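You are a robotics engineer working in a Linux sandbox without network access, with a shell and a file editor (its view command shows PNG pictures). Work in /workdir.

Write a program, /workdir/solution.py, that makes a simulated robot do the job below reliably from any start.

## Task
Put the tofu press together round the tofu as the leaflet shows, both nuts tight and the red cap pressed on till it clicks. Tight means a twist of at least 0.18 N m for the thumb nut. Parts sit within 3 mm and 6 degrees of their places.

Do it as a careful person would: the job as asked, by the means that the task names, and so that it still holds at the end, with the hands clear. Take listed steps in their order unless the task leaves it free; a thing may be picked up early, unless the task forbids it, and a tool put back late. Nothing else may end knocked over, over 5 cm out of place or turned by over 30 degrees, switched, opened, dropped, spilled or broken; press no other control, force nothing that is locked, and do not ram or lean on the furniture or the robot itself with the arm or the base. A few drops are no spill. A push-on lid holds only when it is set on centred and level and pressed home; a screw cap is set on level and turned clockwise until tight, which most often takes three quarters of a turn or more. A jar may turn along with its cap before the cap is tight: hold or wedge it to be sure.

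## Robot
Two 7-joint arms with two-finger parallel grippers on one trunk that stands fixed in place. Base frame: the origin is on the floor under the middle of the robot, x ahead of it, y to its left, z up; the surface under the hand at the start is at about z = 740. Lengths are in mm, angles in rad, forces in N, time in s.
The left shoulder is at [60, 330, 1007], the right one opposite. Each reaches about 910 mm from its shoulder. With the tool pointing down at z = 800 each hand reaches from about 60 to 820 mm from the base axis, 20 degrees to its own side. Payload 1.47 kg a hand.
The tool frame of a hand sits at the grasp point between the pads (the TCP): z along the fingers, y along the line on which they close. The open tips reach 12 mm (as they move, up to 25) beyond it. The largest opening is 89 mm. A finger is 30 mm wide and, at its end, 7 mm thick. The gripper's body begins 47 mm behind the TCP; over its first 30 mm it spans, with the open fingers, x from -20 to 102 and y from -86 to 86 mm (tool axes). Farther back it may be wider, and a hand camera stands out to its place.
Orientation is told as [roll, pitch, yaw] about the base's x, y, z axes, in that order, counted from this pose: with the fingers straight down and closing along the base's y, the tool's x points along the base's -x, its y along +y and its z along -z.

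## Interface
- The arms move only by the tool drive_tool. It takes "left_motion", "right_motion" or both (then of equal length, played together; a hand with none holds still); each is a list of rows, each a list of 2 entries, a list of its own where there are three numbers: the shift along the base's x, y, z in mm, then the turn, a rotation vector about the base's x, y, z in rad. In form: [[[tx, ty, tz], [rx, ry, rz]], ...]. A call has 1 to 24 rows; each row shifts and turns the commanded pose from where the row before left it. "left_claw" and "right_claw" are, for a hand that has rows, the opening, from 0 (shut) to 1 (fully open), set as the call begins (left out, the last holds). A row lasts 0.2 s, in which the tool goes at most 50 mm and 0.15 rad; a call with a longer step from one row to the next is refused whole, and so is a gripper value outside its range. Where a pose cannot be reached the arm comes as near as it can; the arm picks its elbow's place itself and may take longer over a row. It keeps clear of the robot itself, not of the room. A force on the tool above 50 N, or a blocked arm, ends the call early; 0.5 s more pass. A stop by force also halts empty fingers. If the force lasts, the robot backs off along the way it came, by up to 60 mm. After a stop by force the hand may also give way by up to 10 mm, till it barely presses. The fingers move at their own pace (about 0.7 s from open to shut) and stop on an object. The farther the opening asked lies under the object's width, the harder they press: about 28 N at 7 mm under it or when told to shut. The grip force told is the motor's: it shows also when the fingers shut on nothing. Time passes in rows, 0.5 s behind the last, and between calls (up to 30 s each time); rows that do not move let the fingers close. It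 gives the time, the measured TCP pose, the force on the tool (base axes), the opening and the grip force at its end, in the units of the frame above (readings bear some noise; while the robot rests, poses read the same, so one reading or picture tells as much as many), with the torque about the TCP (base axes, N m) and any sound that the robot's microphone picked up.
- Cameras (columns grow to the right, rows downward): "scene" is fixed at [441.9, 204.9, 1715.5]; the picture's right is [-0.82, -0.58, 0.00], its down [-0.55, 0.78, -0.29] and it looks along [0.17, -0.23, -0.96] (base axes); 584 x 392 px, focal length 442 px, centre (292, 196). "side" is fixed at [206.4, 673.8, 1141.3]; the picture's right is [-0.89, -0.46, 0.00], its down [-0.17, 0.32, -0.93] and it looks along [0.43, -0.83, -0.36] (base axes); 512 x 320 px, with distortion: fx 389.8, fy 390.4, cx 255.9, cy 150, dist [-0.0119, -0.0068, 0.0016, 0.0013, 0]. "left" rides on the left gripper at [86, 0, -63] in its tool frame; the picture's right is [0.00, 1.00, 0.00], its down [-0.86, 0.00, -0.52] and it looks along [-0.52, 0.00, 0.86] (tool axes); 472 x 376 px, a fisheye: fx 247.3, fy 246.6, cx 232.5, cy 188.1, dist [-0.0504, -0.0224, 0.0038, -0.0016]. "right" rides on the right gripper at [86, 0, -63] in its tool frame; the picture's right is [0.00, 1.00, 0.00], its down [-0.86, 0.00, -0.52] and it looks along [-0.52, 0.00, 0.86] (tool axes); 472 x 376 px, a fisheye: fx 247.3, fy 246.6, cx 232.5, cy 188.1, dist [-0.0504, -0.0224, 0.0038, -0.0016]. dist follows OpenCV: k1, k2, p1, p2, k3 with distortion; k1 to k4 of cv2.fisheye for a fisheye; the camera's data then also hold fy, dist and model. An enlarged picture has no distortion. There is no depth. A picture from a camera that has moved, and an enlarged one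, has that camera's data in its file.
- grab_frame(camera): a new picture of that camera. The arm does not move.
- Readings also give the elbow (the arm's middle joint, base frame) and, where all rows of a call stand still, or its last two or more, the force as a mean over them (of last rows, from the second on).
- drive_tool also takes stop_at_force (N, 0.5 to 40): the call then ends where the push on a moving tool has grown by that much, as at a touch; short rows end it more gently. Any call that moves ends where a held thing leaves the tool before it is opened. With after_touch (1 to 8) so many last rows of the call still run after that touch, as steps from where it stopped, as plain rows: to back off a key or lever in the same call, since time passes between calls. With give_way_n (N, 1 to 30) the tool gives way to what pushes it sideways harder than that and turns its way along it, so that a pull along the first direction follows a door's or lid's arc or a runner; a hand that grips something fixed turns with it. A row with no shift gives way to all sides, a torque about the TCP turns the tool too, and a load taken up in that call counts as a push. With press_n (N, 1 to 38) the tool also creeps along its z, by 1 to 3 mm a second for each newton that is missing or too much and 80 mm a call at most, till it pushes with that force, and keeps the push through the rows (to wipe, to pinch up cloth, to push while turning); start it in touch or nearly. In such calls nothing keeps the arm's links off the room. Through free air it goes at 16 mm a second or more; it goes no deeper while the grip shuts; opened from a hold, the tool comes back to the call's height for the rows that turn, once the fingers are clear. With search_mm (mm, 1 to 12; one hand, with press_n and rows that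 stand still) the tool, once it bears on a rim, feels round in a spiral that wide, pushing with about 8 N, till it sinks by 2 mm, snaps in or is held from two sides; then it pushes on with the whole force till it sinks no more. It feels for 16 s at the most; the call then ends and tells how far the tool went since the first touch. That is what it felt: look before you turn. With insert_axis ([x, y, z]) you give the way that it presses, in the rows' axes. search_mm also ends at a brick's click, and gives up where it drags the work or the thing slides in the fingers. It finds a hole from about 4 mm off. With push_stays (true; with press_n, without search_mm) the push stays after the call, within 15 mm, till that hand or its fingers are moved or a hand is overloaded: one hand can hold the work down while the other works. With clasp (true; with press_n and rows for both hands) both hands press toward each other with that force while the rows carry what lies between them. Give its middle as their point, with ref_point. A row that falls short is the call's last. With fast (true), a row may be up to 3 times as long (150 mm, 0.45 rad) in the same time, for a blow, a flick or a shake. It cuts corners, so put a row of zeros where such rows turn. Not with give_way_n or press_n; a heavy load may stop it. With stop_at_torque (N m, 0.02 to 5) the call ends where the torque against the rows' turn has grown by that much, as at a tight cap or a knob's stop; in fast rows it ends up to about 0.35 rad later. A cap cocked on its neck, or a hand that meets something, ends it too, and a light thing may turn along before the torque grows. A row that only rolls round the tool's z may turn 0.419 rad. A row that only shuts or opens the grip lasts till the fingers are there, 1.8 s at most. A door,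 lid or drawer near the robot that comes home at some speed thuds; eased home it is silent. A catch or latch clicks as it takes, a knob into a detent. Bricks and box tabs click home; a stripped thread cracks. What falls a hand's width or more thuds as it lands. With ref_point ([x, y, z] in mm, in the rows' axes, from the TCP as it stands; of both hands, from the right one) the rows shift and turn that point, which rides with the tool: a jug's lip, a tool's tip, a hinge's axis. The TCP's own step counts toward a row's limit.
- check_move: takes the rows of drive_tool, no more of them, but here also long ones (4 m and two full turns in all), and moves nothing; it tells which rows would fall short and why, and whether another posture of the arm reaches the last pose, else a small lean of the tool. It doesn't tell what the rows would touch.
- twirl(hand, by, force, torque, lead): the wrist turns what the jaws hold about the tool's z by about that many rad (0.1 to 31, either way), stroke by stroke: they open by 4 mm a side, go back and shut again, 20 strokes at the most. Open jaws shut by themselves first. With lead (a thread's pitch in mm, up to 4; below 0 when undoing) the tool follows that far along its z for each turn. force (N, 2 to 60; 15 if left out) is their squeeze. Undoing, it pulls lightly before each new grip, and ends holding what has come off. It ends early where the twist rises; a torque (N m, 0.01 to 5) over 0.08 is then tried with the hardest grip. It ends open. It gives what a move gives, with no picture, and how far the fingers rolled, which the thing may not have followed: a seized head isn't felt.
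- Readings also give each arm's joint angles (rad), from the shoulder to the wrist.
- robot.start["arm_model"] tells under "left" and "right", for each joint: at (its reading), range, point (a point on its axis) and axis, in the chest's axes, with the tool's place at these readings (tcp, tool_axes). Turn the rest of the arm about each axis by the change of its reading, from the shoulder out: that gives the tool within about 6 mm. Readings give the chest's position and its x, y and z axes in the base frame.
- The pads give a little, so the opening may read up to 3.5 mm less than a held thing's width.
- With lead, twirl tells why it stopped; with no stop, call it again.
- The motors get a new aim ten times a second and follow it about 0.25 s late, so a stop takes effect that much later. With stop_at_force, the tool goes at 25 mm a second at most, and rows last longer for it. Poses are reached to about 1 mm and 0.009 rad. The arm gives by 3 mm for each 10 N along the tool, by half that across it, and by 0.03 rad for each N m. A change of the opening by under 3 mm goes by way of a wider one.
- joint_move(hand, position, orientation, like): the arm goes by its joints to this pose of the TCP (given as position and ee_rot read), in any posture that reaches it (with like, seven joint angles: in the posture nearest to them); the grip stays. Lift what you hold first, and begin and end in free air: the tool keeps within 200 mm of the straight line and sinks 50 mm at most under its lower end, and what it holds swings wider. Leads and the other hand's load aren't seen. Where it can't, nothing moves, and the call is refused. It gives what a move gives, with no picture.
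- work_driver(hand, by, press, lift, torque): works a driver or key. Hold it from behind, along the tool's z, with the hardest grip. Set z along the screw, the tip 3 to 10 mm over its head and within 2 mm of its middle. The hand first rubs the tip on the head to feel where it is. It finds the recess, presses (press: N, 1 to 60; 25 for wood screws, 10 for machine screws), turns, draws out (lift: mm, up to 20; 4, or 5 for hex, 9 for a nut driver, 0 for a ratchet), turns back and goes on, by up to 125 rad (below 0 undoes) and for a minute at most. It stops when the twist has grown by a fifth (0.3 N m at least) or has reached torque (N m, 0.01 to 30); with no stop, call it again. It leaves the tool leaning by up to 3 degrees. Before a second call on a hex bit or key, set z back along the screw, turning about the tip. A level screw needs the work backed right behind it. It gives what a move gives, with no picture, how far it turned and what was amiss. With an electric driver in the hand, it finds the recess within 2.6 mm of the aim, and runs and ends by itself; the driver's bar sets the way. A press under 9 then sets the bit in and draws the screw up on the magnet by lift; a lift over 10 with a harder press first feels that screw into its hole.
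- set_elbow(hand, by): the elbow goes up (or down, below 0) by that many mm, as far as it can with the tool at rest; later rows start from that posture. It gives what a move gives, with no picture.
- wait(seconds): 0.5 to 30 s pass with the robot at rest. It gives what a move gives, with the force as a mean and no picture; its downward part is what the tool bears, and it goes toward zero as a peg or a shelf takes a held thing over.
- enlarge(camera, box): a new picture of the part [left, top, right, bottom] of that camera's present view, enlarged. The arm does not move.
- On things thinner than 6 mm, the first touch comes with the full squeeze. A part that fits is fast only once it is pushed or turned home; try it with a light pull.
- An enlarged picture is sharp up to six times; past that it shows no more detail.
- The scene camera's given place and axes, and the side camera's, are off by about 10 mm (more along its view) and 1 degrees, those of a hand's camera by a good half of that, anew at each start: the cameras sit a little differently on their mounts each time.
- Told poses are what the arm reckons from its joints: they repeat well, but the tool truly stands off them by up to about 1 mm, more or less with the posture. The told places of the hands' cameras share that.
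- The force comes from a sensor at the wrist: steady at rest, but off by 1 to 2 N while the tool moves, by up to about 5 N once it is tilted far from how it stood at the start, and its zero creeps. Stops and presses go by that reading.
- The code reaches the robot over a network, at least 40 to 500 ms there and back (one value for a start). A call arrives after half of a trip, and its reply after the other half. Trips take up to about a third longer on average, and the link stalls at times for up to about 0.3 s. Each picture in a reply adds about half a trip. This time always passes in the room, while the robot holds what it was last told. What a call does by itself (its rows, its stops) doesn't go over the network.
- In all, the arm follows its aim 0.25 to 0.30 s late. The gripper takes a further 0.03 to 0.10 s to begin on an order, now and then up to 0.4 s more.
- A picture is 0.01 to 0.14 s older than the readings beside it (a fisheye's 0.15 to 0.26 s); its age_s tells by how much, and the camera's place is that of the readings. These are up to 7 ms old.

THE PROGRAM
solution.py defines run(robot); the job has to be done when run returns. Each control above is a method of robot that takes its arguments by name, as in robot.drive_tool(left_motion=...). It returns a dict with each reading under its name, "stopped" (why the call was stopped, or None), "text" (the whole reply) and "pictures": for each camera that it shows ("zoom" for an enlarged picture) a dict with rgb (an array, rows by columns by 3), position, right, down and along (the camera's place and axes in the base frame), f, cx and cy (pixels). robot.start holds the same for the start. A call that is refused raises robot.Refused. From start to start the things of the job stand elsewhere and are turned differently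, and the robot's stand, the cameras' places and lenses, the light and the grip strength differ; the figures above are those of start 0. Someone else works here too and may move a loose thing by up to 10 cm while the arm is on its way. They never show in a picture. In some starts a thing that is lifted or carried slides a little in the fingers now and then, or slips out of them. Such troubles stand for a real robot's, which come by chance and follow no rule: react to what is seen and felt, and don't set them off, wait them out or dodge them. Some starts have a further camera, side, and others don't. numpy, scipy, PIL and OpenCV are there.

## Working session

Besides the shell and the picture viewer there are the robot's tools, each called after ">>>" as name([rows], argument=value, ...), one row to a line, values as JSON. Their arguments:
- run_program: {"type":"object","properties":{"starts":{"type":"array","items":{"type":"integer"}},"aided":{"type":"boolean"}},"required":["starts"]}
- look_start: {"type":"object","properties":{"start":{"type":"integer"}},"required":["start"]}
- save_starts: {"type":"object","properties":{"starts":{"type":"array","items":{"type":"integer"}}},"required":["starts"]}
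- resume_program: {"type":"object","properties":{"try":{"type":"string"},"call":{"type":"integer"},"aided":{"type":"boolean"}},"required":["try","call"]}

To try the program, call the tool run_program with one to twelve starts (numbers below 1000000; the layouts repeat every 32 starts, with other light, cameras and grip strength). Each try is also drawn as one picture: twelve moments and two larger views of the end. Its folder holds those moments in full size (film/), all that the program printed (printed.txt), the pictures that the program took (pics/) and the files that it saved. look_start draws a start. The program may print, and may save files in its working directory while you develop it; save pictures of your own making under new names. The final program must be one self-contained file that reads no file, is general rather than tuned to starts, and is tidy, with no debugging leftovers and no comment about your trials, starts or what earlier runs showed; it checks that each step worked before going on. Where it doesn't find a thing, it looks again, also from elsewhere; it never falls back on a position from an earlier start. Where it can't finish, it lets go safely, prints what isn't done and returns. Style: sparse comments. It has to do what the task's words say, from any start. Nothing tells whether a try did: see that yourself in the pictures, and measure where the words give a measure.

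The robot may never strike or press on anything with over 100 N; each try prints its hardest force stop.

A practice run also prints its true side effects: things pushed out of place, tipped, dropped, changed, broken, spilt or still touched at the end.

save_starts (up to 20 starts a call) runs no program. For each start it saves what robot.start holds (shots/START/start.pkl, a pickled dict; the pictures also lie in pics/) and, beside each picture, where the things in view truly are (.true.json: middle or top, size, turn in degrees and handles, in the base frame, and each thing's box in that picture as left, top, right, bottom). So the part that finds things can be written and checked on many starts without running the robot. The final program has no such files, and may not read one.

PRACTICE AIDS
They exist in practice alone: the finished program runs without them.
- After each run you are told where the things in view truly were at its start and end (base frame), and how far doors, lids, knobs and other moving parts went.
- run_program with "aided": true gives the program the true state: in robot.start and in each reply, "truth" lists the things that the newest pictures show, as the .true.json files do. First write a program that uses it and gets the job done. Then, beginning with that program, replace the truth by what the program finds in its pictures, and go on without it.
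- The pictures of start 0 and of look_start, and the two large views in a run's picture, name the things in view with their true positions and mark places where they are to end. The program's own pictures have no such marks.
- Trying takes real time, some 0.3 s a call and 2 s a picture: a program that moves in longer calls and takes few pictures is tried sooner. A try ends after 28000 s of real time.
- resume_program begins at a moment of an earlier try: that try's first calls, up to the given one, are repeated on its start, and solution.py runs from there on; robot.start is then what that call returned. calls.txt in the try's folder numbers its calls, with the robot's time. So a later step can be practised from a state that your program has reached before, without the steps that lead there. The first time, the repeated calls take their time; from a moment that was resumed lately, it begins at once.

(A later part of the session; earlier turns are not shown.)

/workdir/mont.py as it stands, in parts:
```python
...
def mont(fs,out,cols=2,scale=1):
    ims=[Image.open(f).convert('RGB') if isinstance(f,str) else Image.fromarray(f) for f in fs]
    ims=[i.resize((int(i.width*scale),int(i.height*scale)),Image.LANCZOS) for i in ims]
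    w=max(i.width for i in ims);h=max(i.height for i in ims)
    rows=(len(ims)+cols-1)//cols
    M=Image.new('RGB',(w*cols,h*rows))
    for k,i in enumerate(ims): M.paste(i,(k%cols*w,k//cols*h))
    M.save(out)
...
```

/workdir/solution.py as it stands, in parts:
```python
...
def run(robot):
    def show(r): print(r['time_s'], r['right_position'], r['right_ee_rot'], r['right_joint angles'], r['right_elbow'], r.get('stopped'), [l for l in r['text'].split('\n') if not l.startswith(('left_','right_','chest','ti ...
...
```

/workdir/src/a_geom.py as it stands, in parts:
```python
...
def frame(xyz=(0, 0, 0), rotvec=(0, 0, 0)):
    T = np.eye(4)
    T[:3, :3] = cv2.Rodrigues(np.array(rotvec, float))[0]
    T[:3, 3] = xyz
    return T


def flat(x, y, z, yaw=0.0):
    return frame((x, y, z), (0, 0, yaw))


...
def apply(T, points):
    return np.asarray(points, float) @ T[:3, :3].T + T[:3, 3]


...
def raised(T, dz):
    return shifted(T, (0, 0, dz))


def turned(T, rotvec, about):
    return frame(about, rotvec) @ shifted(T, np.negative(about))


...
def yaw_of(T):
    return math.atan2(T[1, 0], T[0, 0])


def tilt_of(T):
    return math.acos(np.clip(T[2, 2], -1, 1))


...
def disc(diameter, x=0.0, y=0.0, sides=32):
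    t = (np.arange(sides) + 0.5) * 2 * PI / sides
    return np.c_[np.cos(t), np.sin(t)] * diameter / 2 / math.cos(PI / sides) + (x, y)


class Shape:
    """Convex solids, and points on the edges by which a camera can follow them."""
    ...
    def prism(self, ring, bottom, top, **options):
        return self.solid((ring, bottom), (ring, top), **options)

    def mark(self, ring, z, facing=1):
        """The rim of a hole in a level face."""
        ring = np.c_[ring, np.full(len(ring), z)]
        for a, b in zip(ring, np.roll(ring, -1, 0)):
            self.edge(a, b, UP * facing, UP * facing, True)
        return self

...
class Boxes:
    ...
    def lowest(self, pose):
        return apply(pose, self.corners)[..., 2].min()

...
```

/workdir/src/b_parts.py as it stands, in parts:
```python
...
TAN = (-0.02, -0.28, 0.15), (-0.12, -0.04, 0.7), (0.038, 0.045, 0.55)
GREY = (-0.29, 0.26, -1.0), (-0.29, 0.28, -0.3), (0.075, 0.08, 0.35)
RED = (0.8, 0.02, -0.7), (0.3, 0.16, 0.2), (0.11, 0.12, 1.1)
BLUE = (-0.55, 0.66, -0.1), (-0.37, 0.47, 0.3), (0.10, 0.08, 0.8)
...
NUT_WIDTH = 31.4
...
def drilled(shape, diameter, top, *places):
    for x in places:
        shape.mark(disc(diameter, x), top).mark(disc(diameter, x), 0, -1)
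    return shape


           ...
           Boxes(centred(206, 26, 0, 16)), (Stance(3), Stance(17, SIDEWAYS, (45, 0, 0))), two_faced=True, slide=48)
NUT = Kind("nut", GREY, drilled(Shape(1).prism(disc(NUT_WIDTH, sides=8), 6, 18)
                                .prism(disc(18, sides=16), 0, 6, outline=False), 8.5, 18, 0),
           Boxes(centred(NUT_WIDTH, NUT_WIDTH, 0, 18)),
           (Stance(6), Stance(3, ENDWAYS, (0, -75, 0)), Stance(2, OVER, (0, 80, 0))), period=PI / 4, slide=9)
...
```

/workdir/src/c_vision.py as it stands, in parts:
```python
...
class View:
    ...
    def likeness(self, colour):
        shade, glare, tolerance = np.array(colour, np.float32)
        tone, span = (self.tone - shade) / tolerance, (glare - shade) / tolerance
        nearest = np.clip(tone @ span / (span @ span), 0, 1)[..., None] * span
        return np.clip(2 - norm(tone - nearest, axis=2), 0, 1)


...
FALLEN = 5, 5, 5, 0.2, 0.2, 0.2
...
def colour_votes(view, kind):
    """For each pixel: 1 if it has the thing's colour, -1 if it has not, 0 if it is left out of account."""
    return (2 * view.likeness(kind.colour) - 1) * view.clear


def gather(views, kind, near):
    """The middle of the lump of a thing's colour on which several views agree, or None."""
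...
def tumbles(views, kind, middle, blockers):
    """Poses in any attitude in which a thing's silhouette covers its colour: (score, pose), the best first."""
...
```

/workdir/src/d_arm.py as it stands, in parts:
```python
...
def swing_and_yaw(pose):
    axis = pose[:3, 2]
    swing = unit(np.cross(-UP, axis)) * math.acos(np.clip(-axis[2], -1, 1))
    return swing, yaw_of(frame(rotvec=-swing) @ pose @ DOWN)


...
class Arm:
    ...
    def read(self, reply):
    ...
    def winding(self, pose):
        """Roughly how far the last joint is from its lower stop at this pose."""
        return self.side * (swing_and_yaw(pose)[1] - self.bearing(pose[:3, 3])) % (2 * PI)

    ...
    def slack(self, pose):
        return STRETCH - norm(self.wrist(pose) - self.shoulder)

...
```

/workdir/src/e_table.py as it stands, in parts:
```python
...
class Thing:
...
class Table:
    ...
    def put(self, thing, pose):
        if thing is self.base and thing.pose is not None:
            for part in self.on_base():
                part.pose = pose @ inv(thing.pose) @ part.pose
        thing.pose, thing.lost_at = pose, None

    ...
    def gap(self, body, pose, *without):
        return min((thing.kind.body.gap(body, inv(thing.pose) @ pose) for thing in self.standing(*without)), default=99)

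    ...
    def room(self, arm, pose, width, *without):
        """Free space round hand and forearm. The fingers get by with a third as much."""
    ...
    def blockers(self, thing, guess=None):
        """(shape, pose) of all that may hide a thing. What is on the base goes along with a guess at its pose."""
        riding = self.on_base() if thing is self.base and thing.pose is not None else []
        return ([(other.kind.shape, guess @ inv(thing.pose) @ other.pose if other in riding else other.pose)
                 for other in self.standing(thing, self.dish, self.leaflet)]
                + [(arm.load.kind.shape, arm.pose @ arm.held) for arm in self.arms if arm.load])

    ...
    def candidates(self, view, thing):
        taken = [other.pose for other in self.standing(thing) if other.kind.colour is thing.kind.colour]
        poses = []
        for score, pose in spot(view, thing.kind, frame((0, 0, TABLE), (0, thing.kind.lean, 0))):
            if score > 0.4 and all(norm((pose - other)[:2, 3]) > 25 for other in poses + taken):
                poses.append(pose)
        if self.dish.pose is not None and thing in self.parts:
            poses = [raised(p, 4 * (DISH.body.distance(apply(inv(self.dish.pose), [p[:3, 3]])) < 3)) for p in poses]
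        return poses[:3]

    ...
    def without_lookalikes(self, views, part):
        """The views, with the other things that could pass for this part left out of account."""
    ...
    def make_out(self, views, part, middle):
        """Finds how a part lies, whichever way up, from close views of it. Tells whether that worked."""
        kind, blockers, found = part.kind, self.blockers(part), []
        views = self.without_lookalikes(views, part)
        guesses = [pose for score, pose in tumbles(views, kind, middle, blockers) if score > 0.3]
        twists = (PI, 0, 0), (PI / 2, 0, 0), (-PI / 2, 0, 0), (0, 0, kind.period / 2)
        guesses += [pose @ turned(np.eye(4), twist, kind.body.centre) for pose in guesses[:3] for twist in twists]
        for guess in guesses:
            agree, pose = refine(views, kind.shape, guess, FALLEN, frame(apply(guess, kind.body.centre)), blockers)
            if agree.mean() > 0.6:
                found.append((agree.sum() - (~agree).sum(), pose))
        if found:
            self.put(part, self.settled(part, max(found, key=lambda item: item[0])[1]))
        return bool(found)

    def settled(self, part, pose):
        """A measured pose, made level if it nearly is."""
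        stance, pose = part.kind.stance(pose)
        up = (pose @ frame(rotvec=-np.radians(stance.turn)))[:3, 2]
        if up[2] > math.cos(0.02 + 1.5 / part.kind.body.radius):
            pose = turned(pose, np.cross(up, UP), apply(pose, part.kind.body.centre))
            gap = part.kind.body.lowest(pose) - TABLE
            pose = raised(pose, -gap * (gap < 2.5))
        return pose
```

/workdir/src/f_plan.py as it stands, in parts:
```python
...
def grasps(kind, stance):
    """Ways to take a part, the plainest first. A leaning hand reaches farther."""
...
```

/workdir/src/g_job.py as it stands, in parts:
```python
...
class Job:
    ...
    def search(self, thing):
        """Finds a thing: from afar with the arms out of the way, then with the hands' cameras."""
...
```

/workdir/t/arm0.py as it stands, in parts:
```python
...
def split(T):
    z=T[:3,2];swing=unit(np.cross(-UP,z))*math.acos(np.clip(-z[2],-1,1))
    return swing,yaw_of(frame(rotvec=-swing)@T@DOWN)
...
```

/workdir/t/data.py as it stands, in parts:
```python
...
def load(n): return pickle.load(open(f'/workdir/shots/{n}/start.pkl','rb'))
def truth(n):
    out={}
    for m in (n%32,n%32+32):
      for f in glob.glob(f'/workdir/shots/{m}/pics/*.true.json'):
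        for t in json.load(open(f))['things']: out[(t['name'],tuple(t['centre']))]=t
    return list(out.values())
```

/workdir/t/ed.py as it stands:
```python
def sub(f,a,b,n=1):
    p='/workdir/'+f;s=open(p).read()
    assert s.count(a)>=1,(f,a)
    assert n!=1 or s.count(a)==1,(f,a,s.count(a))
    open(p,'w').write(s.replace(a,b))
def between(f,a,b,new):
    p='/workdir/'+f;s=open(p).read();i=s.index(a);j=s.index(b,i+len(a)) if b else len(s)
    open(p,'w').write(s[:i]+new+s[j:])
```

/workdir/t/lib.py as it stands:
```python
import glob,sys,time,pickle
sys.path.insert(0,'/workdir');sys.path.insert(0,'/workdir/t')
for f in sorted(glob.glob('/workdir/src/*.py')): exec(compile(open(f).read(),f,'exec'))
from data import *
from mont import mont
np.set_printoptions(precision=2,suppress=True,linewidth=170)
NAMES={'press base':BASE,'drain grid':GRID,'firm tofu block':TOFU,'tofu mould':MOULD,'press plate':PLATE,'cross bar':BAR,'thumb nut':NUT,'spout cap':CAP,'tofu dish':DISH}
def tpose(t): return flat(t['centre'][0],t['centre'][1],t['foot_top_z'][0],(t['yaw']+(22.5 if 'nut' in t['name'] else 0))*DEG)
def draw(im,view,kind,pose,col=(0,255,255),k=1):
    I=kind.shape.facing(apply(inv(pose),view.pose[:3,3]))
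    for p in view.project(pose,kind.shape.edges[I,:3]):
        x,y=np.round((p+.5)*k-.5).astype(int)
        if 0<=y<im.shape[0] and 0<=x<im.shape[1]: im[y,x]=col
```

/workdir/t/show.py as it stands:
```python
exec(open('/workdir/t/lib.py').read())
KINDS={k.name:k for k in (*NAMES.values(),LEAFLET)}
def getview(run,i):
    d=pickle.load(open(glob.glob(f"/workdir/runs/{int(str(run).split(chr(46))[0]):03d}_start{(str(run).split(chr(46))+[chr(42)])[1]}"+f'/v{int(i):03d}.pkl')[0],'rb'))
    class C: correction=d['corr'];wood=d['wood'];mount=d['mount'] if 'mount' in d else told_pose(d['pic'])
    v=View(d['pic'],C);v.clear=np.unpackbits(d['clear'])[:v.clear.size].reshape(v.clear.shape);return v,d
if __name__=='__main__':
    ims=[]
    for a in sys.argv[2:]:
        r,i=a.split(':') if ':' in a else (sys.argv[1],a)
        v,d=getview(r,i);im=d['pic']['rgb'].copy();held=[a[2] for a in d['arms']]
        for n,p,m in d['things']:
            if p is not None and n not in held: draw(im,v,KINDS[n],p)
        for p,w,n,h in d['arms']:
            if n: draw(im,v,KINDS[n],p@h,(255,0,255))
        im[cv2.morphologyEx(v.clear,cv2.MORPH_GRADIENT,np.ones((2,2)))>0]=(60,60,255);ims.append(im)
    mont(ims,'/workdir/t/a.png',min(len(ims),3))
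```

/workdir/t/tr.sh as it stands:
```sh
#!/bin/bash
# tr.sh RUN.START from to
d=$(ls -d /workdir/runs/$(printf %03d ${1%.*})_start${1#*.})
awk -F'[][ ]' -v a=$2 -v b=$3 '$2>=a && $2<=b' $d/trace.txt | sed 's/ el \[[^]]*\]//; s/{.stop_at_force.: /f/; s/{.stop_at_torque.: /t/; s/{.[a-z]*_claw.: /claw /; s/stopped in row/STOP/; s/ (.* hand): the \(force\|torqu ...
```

```bash
cd /workdir && cat > t/like.py <<'E'
exec(open('/workdir/t/show.py').read().split("if __name__")[0])
ims=[]
for a in sys.argv[2:]:
    v,D=getview(*a.split(':'));im=D['pic']['rgb'].copy();L=v.likeness(KINDS[sys.argv[1]].colour)*v.clear
    im[...,2]=np.maximum(im[...,2],(L*255).astype(np.uint8));ims.append(im)
mont(ims,'/workdir/t/a.png',min(len(ims),4),.7)
E
python3 t/like.py nut 18.1:22 18.11:6 18.12:6 18.12:23; grep -v "  \. \|look\|fit " runs/018_start14/trace.txt | awk -F'[][ ]' '$2>=270' | cut -c1-175 | sed 's/ real.*//' | head -90
```

```text
[298 522s] -- tighten right
[309 535s] -- verify right nut
[310 535s]    moved thumb nut [ 593. -209.  876.] -44.0 0
[311 535s] == mount nut
[311 535s] -- take nut
[314 543s] chose left tilt 0 cost 0.00 open 49 relay
[318 548s] chose left tilt 0 cost 0.00 open 49 relay
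[325 558s]    moved thumb nut [506. 312. 774.] -52.0 0
[326 558s] -- lay_down left
[328 562s] !! SETBACK the nut has slipped out of the left hand
[328 562s] -- clear_hands
[330 566s]    moved thumb nut [490. 275. 749.] -55.0 0
[330 566s] -- search nut
[332 566s] -- inspect nut
[341 585s] GATHER nut v095 [491.0, 269.0, 760.0] [491.8, 275.2, 756.5] err [1.8 0.2 7.5] -12.5 tilt 0/0
[349 600s] MADE_OUT nut v099 [491.8, 275.2, 756.5] ((180, 0, 0), array([492.8, 277. , 763.1]), 'err [1.8 1.  5.3] -2.9 tilt 171/0')
[349 600s] == mount nut
[349 600s] -- move_aside nut
[349 600s] -- take nut
[350 600s] chose left tilt 45 cost 1.03 open 49 tips
[354 608s] chose left tilt 45 cost 1.03 open 49 tips
[361 619s]    moved thumb nut [489. 275. 774.] -54.0 0
[362 619s] -- lay_down left
[368 633s] -- search nut
[371 638s]    moved thumb nut [470. 228. 756.] -32.0 90
[372 638s] -- inspect nut
[381 658s] GATHER nut v109 [468.0, 225.0, 760.0] [307.4, 183.2, 852.9] err [-162.6  -44.8   96.9] 9.5 tilt 0/90
[389 674s] MADE_OUT nut v113 [307.4, 183.2, 852.9] False
[389 674s] -- inspect nut
[397 691s] GATHER nut v117 [468.0, 223.0, 757.0] [471.7, 228.2, 760.6] err [1.7 0.2 4.6] 9.5 tilt 0/90
[405 706s] MADE_OUT nut v121 [471.7, 228.2, 760.6] ((0, 90, 0), array([476.3, 236.2, 755.7]), 'err [ 1.5  0.6 -0.3] -16.3 tilt 90/90')
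[405 706s] -- move_aside nut
[405 706s] -- take nut
[406 706s] chose left tilt -30 cost 0.92 open 49 tips
[410 713s] chose left tilt -30 cost 0.92 open 49 tips
[417 724s]    moved thumb nut [471. 228. 781.] -32.0 90
[418 724s] -- lay_down left
[424 738s] -- search nut
[427 743s]    moved thumb nut [469. 195. 749.] -55.0 0
[428 743s] -- inspect nut
[437 762s] GATHER nut v131 [470.0, 191.0, 760.0] [470.5, 196.4, 756.2] err [1.5 1.4 7.2] -12.5 tilt 0/0
[445 777s] MADE_OUT nut v135 [470.5, 196.4, 756.2] False
[445 777s] -- inspect nut
[453 795s] GATHER nut v139 [468.0, 192.0, 750.0] [471.2, 195.9, 756.2] err [2.2 0.9 7.2] -12.5 tilt 0/0
[461 810s] MADE_OUT nut v143 [471.2, 195.9, 756.2] False
[463 817s] -- inspect nut
[471 833s] GATHER nut v148 [466.0, 198.0, 760.0] [471.3, 196.2, 756.5] err [2.3 1.2 7.5] -12.5 tilt 0/0
[479 848s] MADE_OUT nut v152 [471.3, 196.2, 756.5] False
[485 861s] -- inspect nut
[493 877s] GATHER nut v159 [469.0, 195.0, 760.0] [471.1, 196.0, 756.4] err [2.1 1.  7.4] -12.5 tilt 0/0
[501 892s] MADE_OUT nut v163 [471.1, 196.0, 756.4] ((180, 0, 0), array([470.6, 195.6, 763.6]), 'err [1.6 0.6 5.6] 0.0 tilt 180/0')
[501 892s] -- move_aside nut
[501 892s] -- take nut
[502 892s] chose left tilt 45 cost 1.03 open 49 tips
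[506 900s] chose left tilt 45 cost 1.03 open 49 tips
[513 911s]    moved thumb nut [469. 196. 775.] -55.0 0
[514 911s] -- lay_down left
[520 925s] -- search nut
[523 931s]    moved thumb nut [503. 192. 756.] -77.0 90
[524 931s] -- inspect nut
[533 950s] GATHER nut v173 [503.0, 189.0, 760.0] [503.1, 192.6, 760.7] err [0.1 0.6 4.7] 9.5 tilt 0/90
[541 965s] MADE_OUT nut v177 [503.1, 192.6, 760.7] ((0, 90, 0), array([513.4, 194.9, 755.7]), 'err [ 1.6  0.8 -0.3] 17.4 tilt 90/90')
[541 965s] -- move_aside nut
[541 965s] -- take nut
[542 965s] chose left tilt -30 cost 0.92 open 49 tips
[546 972s] chose left tilt -30 cost 0.92 open 49 tips
[553 983s]    moved thumb nut [504. 192. 781.] -77.0 90
[554 983s] -- lay_down left
[560 997s] -- search nut
[562 1001s]    moved thumb nut [504. 193. 749.] -56.0 0
[563 1001s] -- inspect nut
[572 1020s] GATHER nut v187 [505.0, 188.0, 760.0] [505.4, 194.2, 756.6] err [1.4 1.2 7.6] -11.5 tilt 0/0
[580 1035s] MADE_OUT nut v191 [505.4, 194.2, 756.6] False
[580 1035s] -- inspect nut
[588 1052s] GATHER nut v195 [500.0, 192.0, 751.0] [506.0, 193.4, 756.5] err [2.  0.4 7.5] -11.5 tilt 0/0
[596 1068s] MADE_OUT nut v199 [506.0, 193.4, 756.5] ((180, 0, 0), array([506. , 191.6, 763.4]), 'err [ 1.4 -0.2  5.5] 1.2 tilt 172/0')
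[596 1068s] -- move_aside nut
[596 1068s] -- take nut
[597 1068s] chose left tilt 45 cost 1.03 open 49 tips
[601 1075s] chose left tilt 45 cost 1.03 open 49 tips
[608 1086s]    moved thumb nut [503. 194. 774.] -54.0 0
[609 1086s] -- lay_down left
[615 1100s] -- search nut
[617 1104s]    moved thumb nut [534. 159. 756.] -83.0 90
[618 1104s] -- inspect nut
[627 1123s] GATHER nut v209 [533.0, 156.0, 760.0] [532.5, 161.6, 759.4] err [-1.5  2.6  3.4] 15.5 tilt 0/90
[635 1138s] MADE_OUT nut v213 [532.5, 161.6, 759.4] ((0, 90, 0), array([543.9, 160.7, 755.7]), 'err [ 1.   0.6 -0.3] 17.4 tilt 90/90')
[635 1138s] -- move_aside nut
[635 1138s] -- take nut
[636 1138s] chose left tilt 40 cost 0.77 open 49 tips
```

View /workdir/t/a.png

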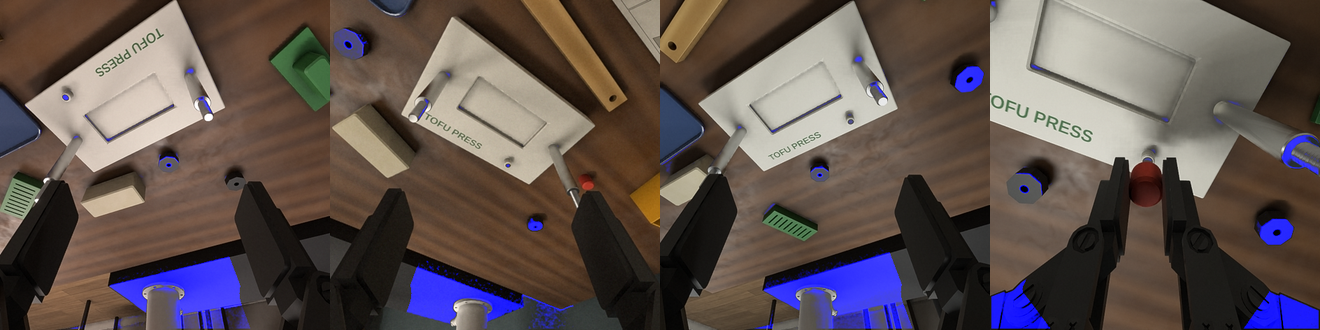

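```bash
cd /workdir && cat > t/mo.py <<'E'
exec(open('/workdir/t/show.py').read().split("if __name__")[0])
import re
def table_of(D):
    T=Table.__new__(Table);T.arms=()
    th=[Thing(KINDS[n],pose=p,mounted=m,fast=m and n in('nut','cap')) for n,p,m in D['things']]
    T.leaflet,T.base,T.dish,*T.parts=th;return T
def cases(run):
    d=glob.glob(f"/workdir/runs/{int(run.split('.')[0]):03d}_start{run.split('.')[1]}")[0]
    for l in open(d+'/trace.txt'):
        m=re.search(r'MADE_OUT (\w+) v(\d+) (\[[^\]]*\])',l)
        if m: yield m.group(1),int(m.group(2)),np.array(eval(m.group(3)))
if __name__=='__main__':
  ims=[]
  for a in sys.argv[1:]:
    run,*only=a.split(':')
    for name,i,mid in cases(run):
        if only and str(i) not in only: continue
        VD=[getview(run,j) for j in range(i-3,i+1)];D=VD[-1][1];T=table_of(D);k=KINDS[name]
        part=next(p for p in T.parts if p.kind is k and p.pose is None);t0=time.time()
        ok=T.make_out([v for v,_ in VD],part,mid)
        ts=[t for _,E in VD for t in E['truth'] if NAMES.get(t['name']) is k];t=min(ts,key=lambda t:norm(t['centre']-mid),default=None)
        print(run,i,name,'truth',t and (t['centre'],t['tilt']),ok and (apply(part.pose,k.body.centre).round(1),round(tilt_of(part.pose)/DEG)),f'{time.time()-t0:.0f}s')
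        for v,E in VD:
            im=E['pic']['rgb'].copy()
            if ok: draw(im,v,k,part.pose)
            ims.append(im)
  mont(ims[:24],'/workdir/t/a.png',4,.8)
E
python3 t/mo.py 18.14:99:121:135
```

```text
18.14 99 nut truth ([490.0, 275.0, 749.0], 0) (array([490.3, 273.8, 755.6]), 145) 3s
18.14 121 nut truth ([470.0, 228.0, 756.0], 90) (array([471.5, 228.6, 755.7]), 90) 3s
18.14 135 nut truth ([469.0, 195.0, 749.0], 0) False 3s
```

View /workdir/t/a.png

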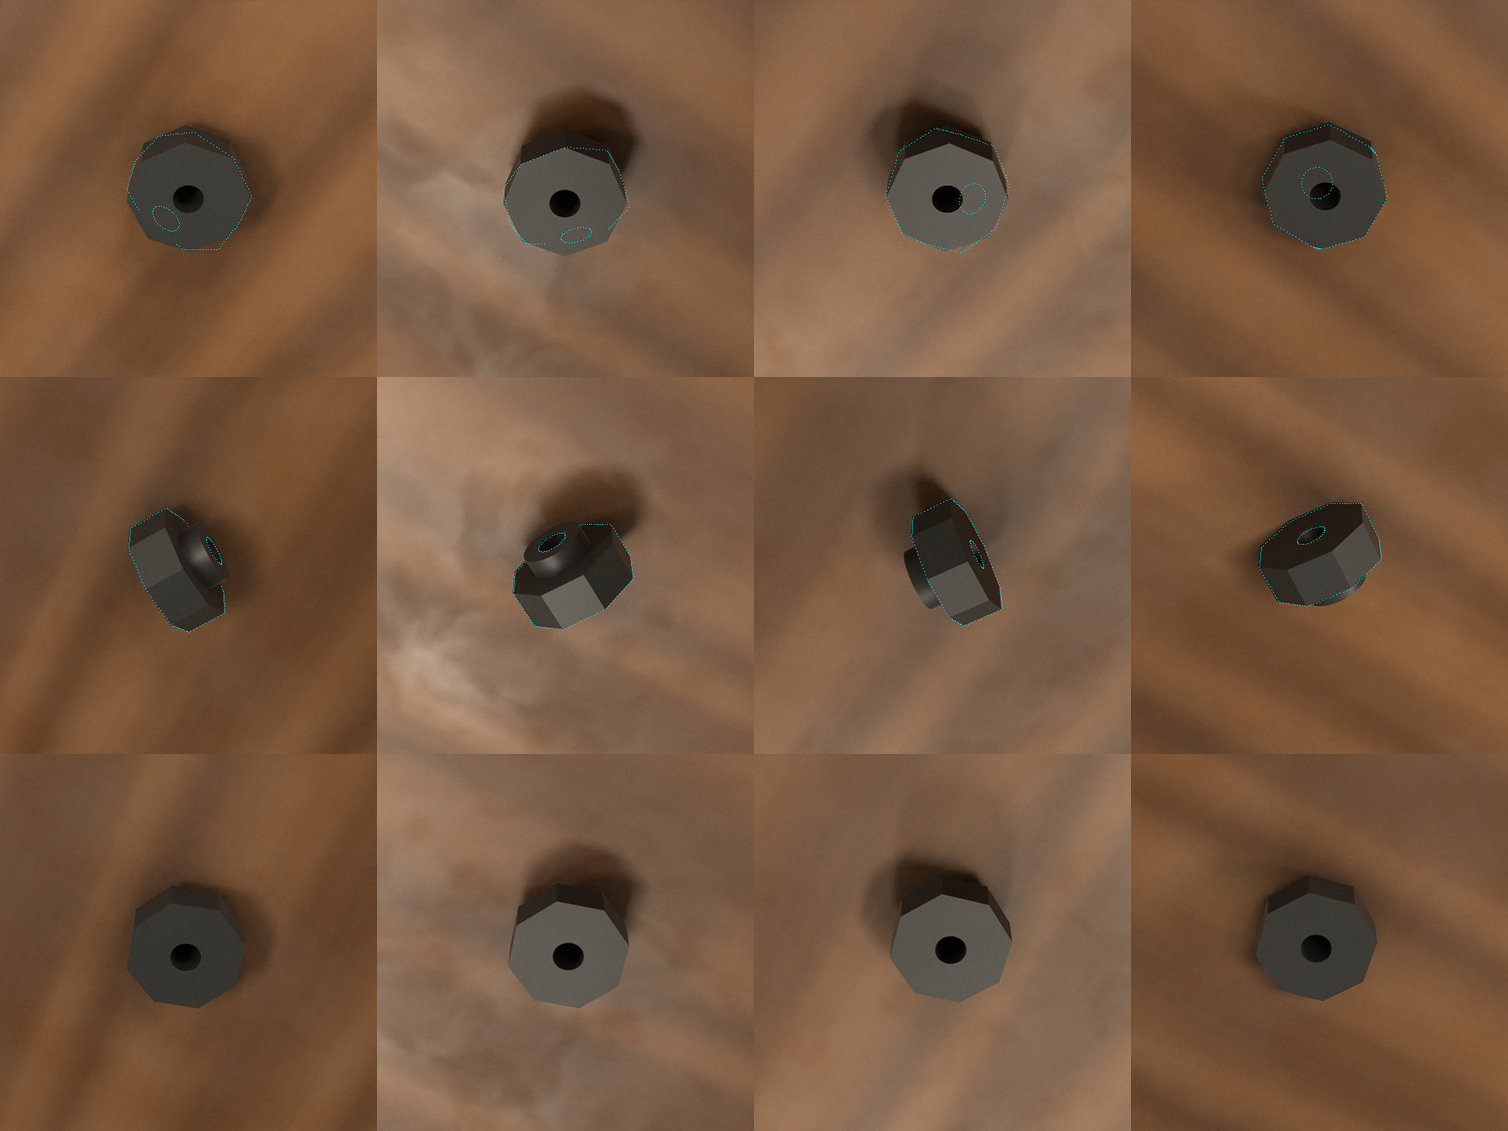

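```bash
cd /workdir && python3 - <<'E'
exec(open('t/ed.py').read())
between('src/e_table.py','        guesses = [pose for score, pose in tumbles','    def settled(self','''        guesses = [pose for score, pose in tumbles(views, kind, middle, blockers) if score > 0.3]
        twists = (PI, 0, 0), (PI / 2, 0, 0), (-PI / 2, 0, 0), (0, 0, kind.period / 2)
        guesses += [pose @ turned(np.eye(4), twist, centre) for pose in guesses[:3] for twist in twists]
        guesses += [flat(*middle, k * kind.period / 3) @ frame(rotvec=(over, 0, 0)) @ frame(-centre)
                    for over in (0, PI) for k in range(3 * (kind.period < PI))]
        for guess in guesses:
            agree, pose = refine(views, kind.shape, guess, FALLEN, frame(apply(guess, centre)), blockers)
            afloat = abs(min(kind.body.lowest(pose) - TABLE, max(0, self.gap(kind.body, pose, part)))) > 3
            if agree.mean() > 0.6 + 0.2 * afloat:
                found.append(((agree.sum() - (~agree).sum()) / (1 + afloat), pose))
        if found:
            self.put(part, self.settled(part, max(found, key=lambda item: item[0])[1]))
        return bool(found)

''')
sub('src/e_table.py','kind, blockers, found = part.kind, self.blockers(part), []','kind, centre, blockers, found = part.kind, part.kind.body.centre, self.blockers(part), []')
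sub('src/b_parts.py','''drilled(Shape(1).prism(disc(NUT_WIDTH, sides=8), 6, 18)
                                .prism''','''drilled(Shape(1).prism(disc(NUT_WIDTH, sides=8), 6, 18).mark(disc(18), 0, -1)
                                .prism''')
sub('src/b_parts.py','''GREY = (-0.29, 0.26, -1.0), (-0.29, 0.28, -0.3), (0.075, 0.08, 0.35)
''','''GREY = (-0.29, 0.26, -1.0), (-0.30, 0.29, 0.15), (0.065, 0.07, 0.3)
DARK_GREY = (-0.24, 0.22, -1.1), (-0.29, 0.28, -0.3), (0.08, 0.08, 0.35)
''')
sub('src/c_vision.py','return (2 * view.likeness(kind.colour) - 1) * view.clear','return (2 * view.likeness(DARK_GREY if kind is NUT else kind.colour) - 1) * view.clear')
sub('t/mo.py',"        ok=T.make_out(","        log.clear();ok=T.make_out(")
sub('t/mo.py',"if __name__=='__main__':\n","""log=[];_r=refine
def refine(*a):
    r=_r(*a);log.append((round(float(r[0].mean()),2),round(tilt_of(r[1])/DEG/10)*10));return r
if __name__=='__main__':
""")
sub('t/mo.py',"f'{time.time()-t0:.0f}s')","f'{time.time()-t0:.0f}s',sorted({t:s for s,t in sorted(log)}.items(),key=lambda x:-x[1])[:4])")
E
python3 t/mo.py 18.14 18.3 18.10 18.15 18.4:98 | cut -c1-170; python3 t/spot_eval.py 018 | grep nut
```

```text
18.14 99 nut truth ([490.0, 275.0, 749.0], 0) (array([491.3, 275.7, 749. ]), 0) 4s [(0, 0.98), (180, 0.58), (40, 0.55), (30, 0.48)]
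18.14 113 nut truth ([470.0, 228.0, 756.0], 90) False 1s [(0, 0.14), (170, 0.05), (180, 0.05)]
18.14 121 nut truth ([470.0, 228.0, 756.0], 90) (array([471.5, 228.6, 755.7]), 90) 4s [(90, 0.97), (80, 0.57), (170, 0.39), (140, 0.35)]
18.14 135 nut truth ([469.0, 195.0, 749.0], 0) (array([470.5, 195.8, 749. ]), 0) 4s [(0, 0.98), (180, 0.59), (40, 0.58), (140, 0.46)]
18.14 143 nut truth ([469.0, 195.0, 749.0], 0) (array([470.5, 195.8, 749. ]), 0) 4s [(0, 0.98), (180, 0.58), (40, 0.57), (140, 0.47)]
18.14 152 nut truth ([469.0, 195.0, 749.0], 0) (array([470.6, 195.7, 749. ]), 0) 4s [(0, 0.98), (40, 0.57), (180, 0.57), (140, 0.46)]
18.14 163 nut truth ([469.0, 195.0, 749.0], 0) (array([470.6, 195.9, 749. ]), 0) 4s [(0, 0.98), (180, 0.58), (40, 0.57), (30, 0.56)]
18.14 177 nut truth ([503.0, 192.0, 756.0], 90) (array([504.7, 192.9, 755.7]), 90) 4s [(90, 0.97), (160, 0.38), (180, 0.37), (170, 0.36)]
18.14 191 nut truth ([504.0, 193.0, 749.0], 0) (array([505.2, 193.6, 749. ]), 0) 4s [(0, 0.94), (40, 0.59), (180, 0.55), (140, 0.46)]
18.14 199 nut truth ([504.0, 193.0, 749.0], 0) (array([505.2, 193.5, 749. ]), 0) 4s [(0, 0.96), (40, 0.58), (30, 0.57), (180, 0.56)]
18.14 213 nut truth ([534.0, 159.0, 756.0], 90) (array([535. , 159.6, 755.7]), 90) 4s [(90, 0.97), (80, 0.62), (170, 0.36), (160, 0.34)]
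18.14 227 nut truth ([535.0, 160.0, 749.0], 0) (array([535.5, 160.1, 749. ]), 0) 4s [(0, 0.97), (40, 0.58), (180, 0.58), (170, 0.52)]
18.14 235 nut truth ([535.0, 160.0, 749.0], 0) (array([535.6, 160. , 749. ]), 0) 4s [(0, 0.96), (40, 0.58), (180, 0.57), (170, 0.52)]
18.14 249 nut truth ([533.0, 146.0, 749.0], 0) (array([534.4, 146.6, 749. ]), 0) 4s [(0, 0.96), (180, 0.57), (40, 0.57), (140, 0.45)]
18.14 264 nut truth ([532.0, 124.0, 756.0], 90) (array([533.2, 123.8, 755.7]), 90) 3s [(90, 0.95), (180, 0.43), (0, 0.39), (170, 0.39)]
18.14 278 nut truth ([533.0, 123.0, 749.0], 0) (array([533.7, 123.7, 749. ]), 0) 4s [(0, 0.99), (180, 0.59), (30, 0.54), (40, 0.54)]
18.14 292 nut truth ([533.0, 92.0, 756.0], 90) (array([533.7,  92.5, 755.7]), 90) 3s [(90, 0.95), (80, 0.56), (170, 0.42), (0, 0.42)]
18.14 306 nut truth ([533.0, 91.0, 749.0], 0) (array([534.3,  91.3, 749. ]), 0) 4s [(0, 0.97), (40, 0.58), (180, 0.57), (170, 0.53)]
18.14 320 nut truth ([532.0, 61.0, 756.0], 90) (array([533.2,  61.7, 755.7]), 90) 3s [(90, 0.95), (100, 0.5), (160, 0.43), (170, 0.42)]
18.14 334 nut truth ([532.0, 58.0, 749.0], 0) (array([533.2,  58.7, 749. ]), 0) 3s [(0, 0.96), (180, 0.57), (40, 0.56), (170, 0.49)]
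18.14 348 nut truth ([532.0, 29.0, 756.0], 90) (array([532.7,  29.4, 755.7]), 90) 3s [(90, 0.97), (100, 0.46), (170, 0.42), (0, 0.41)]
18.3 62 mould truth ([573.0, -166.0, 769.0], 0) (array([ 572.2, -166.1,  769. ]), 0) 4s [(0, 1.0), (180, 1.0), (90, 0.95), (10, 0.14)]
18.10 52 tofu truth ([734.0, 201.0, 765.0], 9) (array([734.1, 201.8, 764.5]), 11) 2s [(10, 1.0), (170, 1.0), (50, 0.79), (130, 0.78)]
18.15 67 plate truth ([725.0, -112.0, 757.0], 0) (array([ 725.5, -112.7,  757. ]), 0) 3s [(0, 0.94), (170, 0.79), (180, 0.64), (90, 0.43)]
nut False 22 true [0.61 0.68 0.74] false [0.33 0.44 0.45] []
nut True 19 true [0.42 0.51 0.63] false [0.38 0.41 0.44] ['18.2:24']
```

```bash
cd /workdir && python3 - <<'E'
exec(open('t/ed.py').read())
sub('src/e_table.py','agree.mean() > 0.6 + 0.2 * afloat','agree.mean() > 0.68 + 0.15 * afloat')
sub('src/b_parts.py','GREY = (-0.29, 0.26, -1.0), (-0.30, 0.29, 0.15), (0.065, 0.07, 0.3)','GREY = (-0.24, 0.21, -0.9), (-0.31, 0.29, 0.15), (0.075, 0.085, 0.3)')
sub('src/e_table.py','if score > 0.4 and all(','if score > 0.35 and all(')
E
cat > t/ga.py <<'E'
exec(open('/workdir/t/mo.py').read().split("if __name__=='__main__':\n  ims")[0])
for run in sys.argv[1:]:
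    d=glob.glob(f"/workdir/runs/{int(run.split('.')[0]):03d}_start{run.split('.')[1]}")[0]
    for l in open(d+'/trace.txt'):
        m=re.search(r'GATHER (\w+) v(\d+) (\[[^\]]*\])',l)
        if not m: continue
        k,i,near=KINDS[m.group(1)],int(m.group(2)),np.array(eval(m.group(3)))
        VD=[getview(run,j) for j in range(i-3,i+1)];T=table_of(VD[-1][1]);part=next(p for p in T.parts if p.kind is k and p.pose is None)
        g=gather(T.without_lookalikes([v for v,_ in VD],part),k,near)
        t=min([t for _,E in VD for t in E['truth'] if NAMES.get(t['name']) is k],key=lambda t:norm(t['centre']-near),default=None)
        print(i,k.name,None if g is None or t is None else (g-t['centre']).round().astype(int),end='; ')
E
python3 t/ga.py 18.14 18.3 18.10 18.15 18.4; echo; python3 t/spot_eval.py 018 | grep nut; t/tr.sh 18.3 225 247 | grep -v "fit"; grep -n "no free" -B14 runs/018_start14/trace.txt | head -20 | cut -c1-170
```

```text
95 nut [1 0 7]; 109 nut [1 0 4]; 117 nut [1 0 3]; 131 nut [1 1 7]; 139 nut [1 1 8]; 148 nut [2 1 8]; 159 nut [1 1 8]; 173 nut [0 1 3]; 187 nut [1 1 8]; 195 nut [1 0 8]; 209 nut [-1  1  3]; 223 nut [1 0 7]; 231 nut [1 0 7]; 245 nut [1 1 8]; 260 nut [0 1 4]; 274 nut [1 1 7]; 288 nut [0 2 4]; 302 nut [1 1 7]; 316 nut [0 2 4]; 330 nut [1 1 7]; 344 nut [0 2 3]; 58 mould [  8 -12   5]; 48 tofu [-1  0  8]; 63 plate [-1 -2  3]; 67 bar [-3 -3 10]; 75 bar [-3 -3 11]; 82 bar [13 14 15]; 87 bar [-3 -3 10]; 94 bar [-2 -2 10]; 102 bar [-3 -3 10]; 109 bar [13 14 15]; 114 bar [-3 -3 10]; 121 bar [-3 -3 10]; 129 bar [-3 -3 10]; 136 bar [13 14 15]; 141 bar [-3 -3 10]; 148 bar [-2 -2 10]; 156 bar [-3 -3 10]; 163 bar [13 14 15]; 168 bar [-3 -3 10]; 175 bar [-3 -2 10]; 183 bar [-3 -3 10]; 190 bar [13 13 15]; 195 bar [-3 -4 11]; 202 bar [-2 -2 10]; 210 bar [-3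 -3 10]; 217 bar [13 14 15]; 222 bar [-3 -3 10]; 
nut False 22 true [0.61 0.71 0.79] false [0.33 0.43 0.45] []
nut True 19 true [0.56 0.63 0.72] false [0.34 0.43 0.46] []
[225 401s]   . r 6 [ 0.  0. 25.] f8} [711.6, -146.7, 793.2] F [-0.1, 0.0, -1.0] M 0.0 w 26.0 21.7 j7 -1.482 
[226 401s]    moved cross bar [ 712. -146.  774.] -77.0 0
[227 401s] -- insert right real 702 cpu 75
[228 407s]   . r 17 [-183.3  132.3  131. ]  [528.5, -14.4, 923.7] F [-0.1, -0.5, -0.9] M 0.01 w 26.0 22.0 j7 -0.229 
[229 407s]    moved cross bar [529. -14. 905.] -134.0 0
[230 408s]   . r 3 [ -0.6  -0.8 -11.6]  [527.4, -15.5, 912.1] F [0.0, -0.1, -0.4] M 0.02 w 26.0 22.3 j7 -0.213 
[231 410s]   . r 2 [ 0.3  0.1 -2. ]  [527.8, -15.2, 909.5] F [-0.1, -0.3, -0.6] M 0.01 w 26.0 22.3 j7 -0.213 
[232 411s]   . r 2 [ 0.  -0.  -1.8]  [527.5, -15.4, 908.2] F [-0.2, 0.0, -0.5] M 0.01 w 26.0 22.7 j7 -0.213 
[233 412s]   . r 2 [ 0.1  0.  -2. ]  [527.9, -15.0, 906.2] F [-0.1, -0.1, -0.7] M 0.01 w 26.0 22.2 j7 -0.211 
[234 417s]   . r 22 [  0.    0.  -32.1] f3} [528.0, -14.8, 877.7] F [-0.2, -0.6, 0.3] M 0.02 w 26.0 22.4 j7 -0.213 STOP 22
[235 418s]   . r 1 [0. 0. 0.] claw 38.0} [527.9, -14.9, 877.7] F [0.0, 0.0, -0.2] M 0.01 w 38.0 0.1 j7 -0.213 
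[236 419s]   . r 5 [ 0.  0. 65.]  [527.9, -15.0, 942.9] F [-0.2, -0.4, -0.3] M -0.01 w 38.0 0.1 j7 -0.208 
[236 419s] -- verify right bar real 734 cpu 76
[237 419s]    moved cross bar [528. -15. 859.] -135.0 0
[238 419s] == mount nut real 736 cpu 76
[238 419s] -- take nut real 737 cpu 77
[239 419s] chose right tilt 50 cost 1.09 open 38 relay
[240 425s]   . r 17 [ 339.1 -188.   -94.8]  [867.3, -203.8, 847.5] F [0.3, 0.0, 0.2] M 0.0 w 38.0 0.1 j7 -0.384 
[241 425s] !! SETBACK no hand gets at the nut
[241 425s] -- clear_hands real 744 cpu 77
[242 431s]   . r 23 [-567.4 -196.3  159.4]  [300.8, -400.2, 1007.6] F [0.1, -0.3, -0.2] M 0.0 w 38.0 0.0 j7 -0.288 
[243 431s] == mount nut real 752 cpu 78
[243 431s] -- make_room nut real 752 cpu 78
[243 431s] !! SETBACK no hand gets at the nut
[243 431s] -- clear_hands real 752 cpu 78
[244 431s] == mount nut real 755 cpu 79
[244 431s] -- make_room nut real 755 cpu 79
[244 431s] !! SETBACK no hand gets at the nut
[244 431s] -- clear_hands real 755 cpu 79
[245 431s] == mount nut real 758 cpu 79
[245 431s] -- make_room nut real 758 cpu 79
[245 431s] !! SETBACK no hand gets at the nut
[245 431s] -- clear_hands real 758 cpu 79
[246 431s] == mount nut real 760 cpu 80
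[246 431s] -- make_room nut real 760 cpu 80
[246 431s] !! SETBACK no hand gets at the nut
[246 431s] -- clear_hands real 760 cpu 80
[247 431s] == mount nut real 763 cpu 81
[247 431s] -- make_room nut real 763 cpu 81
[247 431s] !! SETBACK no hand gets at the nut
[247 431s] -- clear_hands real 763 cpu 81
1398-[1016 1840s]   . l 4 [  1.4   0.2 -53.1]  [529.0, 67.1, 809.5] F [0.5, 0.2, -0.3] M -0.02 w 48.8 0.1 j7 1.391 el [0.06 0.38 0.36 2.16 0.77 0.48] 
1399-[1017 1841s]   . l 2 [ 0.   0.  -1.9]  [529.2, 67.0, 807.3] F [0.2, 0.3, -0.5] M 0.01 w 48.8 0.1 j7 1.403 el [0.07 0.39 0.36 2.16 0.76 0.48] 
1400-[1018 1841s] look left v351
1401-[1018 1841s]    fit nut 0.97 [533.7  21.  755.8] 61.4 [-6.5 56.9] d [-0.1 -0.1  0.1] err [ 0.7  0.9 -0.2] -13.1 tilt 90/90
1402-[1019 1845s]   . l 14 [  1.6 -20.4 -34.9] {'stop_at_force': 4} [531.2, 45.5, 772.9] F [0.4, 0.1, -0.4] M -0.01 w 48.8 0.2 j7 1.386 el [0.1  0.5  0.37 2.11 0.78 0.4 ]
1403-[1020 1846s]   . l 1 [0. 0. 0.] {'left_claw': 24.4} [531.3, 45.8, 772.7] F [0.4, 0.1, -0.5] M 0.0 w 31.5 18.9 j7 1.386 el [0.1  0.5  0.37 2.11 0.78 0.4 ] 
1404-[1021 1848s]   . l 6 [ 0.  0. 25.] {'stop_at_force': 8} [531.2, 46.1, 798.0] F [0.3, 0.1, -0.7] M -0.01 w 31.2 16.4 j7 1.431 el [0.11 0.44 0.36 2.12 0.75 0.45] 
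1405-[1022 1848s] look left v352
1406-[1022 1848s]    moved thumb nut [533.  27. 771.] 6.0 90
1407-[1022 1848s]    fit nut 0.22 [533.9  19.9 778.6] 11.0 [-6.6 56.9] d [ 0.2 -1.4 -2.4] err [-0.1  1.9  7.6] -17.5 tilt 90/90
1408-[1022 1848s]    fit nut 0.55 [532.2  37.  779.1] 91.7 [-6.5 56.8] d [-1.5 15.6 -1.9] err [-1.8 18.9  8.6] 18.2 tilt 87/90
1409-[1022 1848s]    fit nut 0.59 [529.9  36.1 773.8] 81.5 [ 0.6 52.6] d [-3.9 14.8 -7.3] err [-3.  17.4  6.4] 8.0 tilt 67/90
1410-[1023 1848s] look scene v353
1411-[1023 1848s] -- lay_down left real 2718 cpu 137
1412:[1023 1848s] !! SETBACK there is no free place for the nut
1413-[1023 1848s] -- clear_hands real 2719 cpu 138
1414-[1024 1852s]   . l 5 [ 0.  0. 20.] {'stop_at_force': 8} [531.1, 45.8, 817.8] F [0.4, 0.3, -0.8] M -0.02 w 31.2 16.1 j7 1.47 el [0.12 0.39 0.35 2.13 0.73 0.49] 
1415-[1025 1852s] look scene v354
1416-[1025 1852s]    moved thumb nut [533.  27. 791.] 6.0 90
1417-[1025 1852s] -- lay_down left real 2727 cpu 138
```

```bash
cd /workdir && cat > t/state.py <<'E'
exec(open('/workdir/t/show.py').read().split("if __name__")[0])
class R0:
    class Refused(Exception):pass
def job_at(run,i):
    v,D=getview(run,i);R=R0();n=int(run.split('.')[1]);R.start=load(n if n in STARTS else 0);J=Job(R);T=J.table
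    for t,(n,p,m) in zip((T.leaflet,T.base,T.dish,*T.parts),D['things']): t.pose,t.mounted=p,m
    for a,(p,w,n,h) in zip(T.arms,D['arms']): a.pose,a.width=p,w;a.joints[6]=a.winding(p)-PI
    return J,v,D
E
cat > /tmp/a.py <<'E'
exec(open('/workdir/t/state.py').read())
J,v,D=job_at('18.3',90);T=J.table;arm=J.arms[1]
print(T.leaflet.pose[:3,3],yaw_of(T.leaflet.pose)/DEG,apply(T.leaflet.pose,[(0,-210,0),(297,-210,0)]))
for part in T.parts[-2:]:
  print(part.pose[:3,3],yaw_of(part.pose)/DEG)
  if part.pose[0,3]>850:
    for g in grasps(NUT,NUT.stances[0]):
        p=part.pose@g.hold
        if arm.slack(p)>-22 and g.opening<40: print(round(g.tilt/DEG),p[:3,3],round(swing_and_yaw(p)[1]/DEG),round(arm.slack(p)),round(arm.slack(raised(p,25))),round(T.room(arm,p,g.opening,part)),round(arm.winding(p),1))
for n in range(16):
    print(n,[(t['name'][-4:],round(min(norm(np.array(t['centre'][:2])-(60,s*330)) for s in(1,-1)))) for t in truth(n) if min(norm(np.array(t['centre'][:2])-(60,s*330)) for s in(1,-1))>740])
E
python3 /tmp/a.py; grep -h "check" runs/01[0-8]*/trace.txt | cut -c1-250 | head
```

```text
[874.47  50.7  740.03] -0.11250329703222946 [[ 874.02 -159.3   740.05]
 [1013.45 -159.57 1002.29]]
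[ 899.76 -193.22  739.96] 14.95698409545323
35 [ 896.86 -193.99  775.28] -165 -8 -5 -5 3.0
40 [ 894.4  -194.65  775.09] -165 5 8 -2 3.0
45 [ 891.96 -195.3   774.67] -165 16 20 0 3.0
45 [ 892.77 -189.18  774.67] 150 -17 -14 -22 3.8
30 [ 894.99 -194.5   775.26] -165 -19 -17 -3 3.0
-30 [ 894.99 -194.5   775.26] 15 -19 -17 -3 6.2
50 [ 889.57 -195.94  774.03] -165 24 29 4 3.0
50 [ 890.63 -187.94  774.03] 150 -9 -6 -20 3.8
[488.52 295.09 740.  ] 7.30395344385709
0 [(' bar', 786), (' nut', 741)]
1 [(' bar', 740), (' cap', 815)]
2 [(' bar', 775)]
3 [('late', 764), (' nut', 851)]
4 [(' nut', 753)]
5 []
6 [('ould', 774), (' bar', 740)]
7 [('ould', 821), (' bar', 782)]
8 [(' bar', 784)]
9 [(' bar', 793), (' bar', 794)]
10 [('lock', 783), (' bar', 803)]
11 [(' bar', 748), (' bar', 748)]
12 [(' bar', 772)]
13 [(' bar', 811)]
14 [(' bar', 754)]
15 [('ould', 782), (' bar', 835)]
[189 365s] -- check_stack real 634 cpu 75
[147 259s] -- check_stack real 447 cpu 48
[180 342s] -- check_stack real 582 cpu 60
[242 453s] -- check_stack real 747 cpu 69
[157 282s] -- check_stack real 520 cpu 64
```

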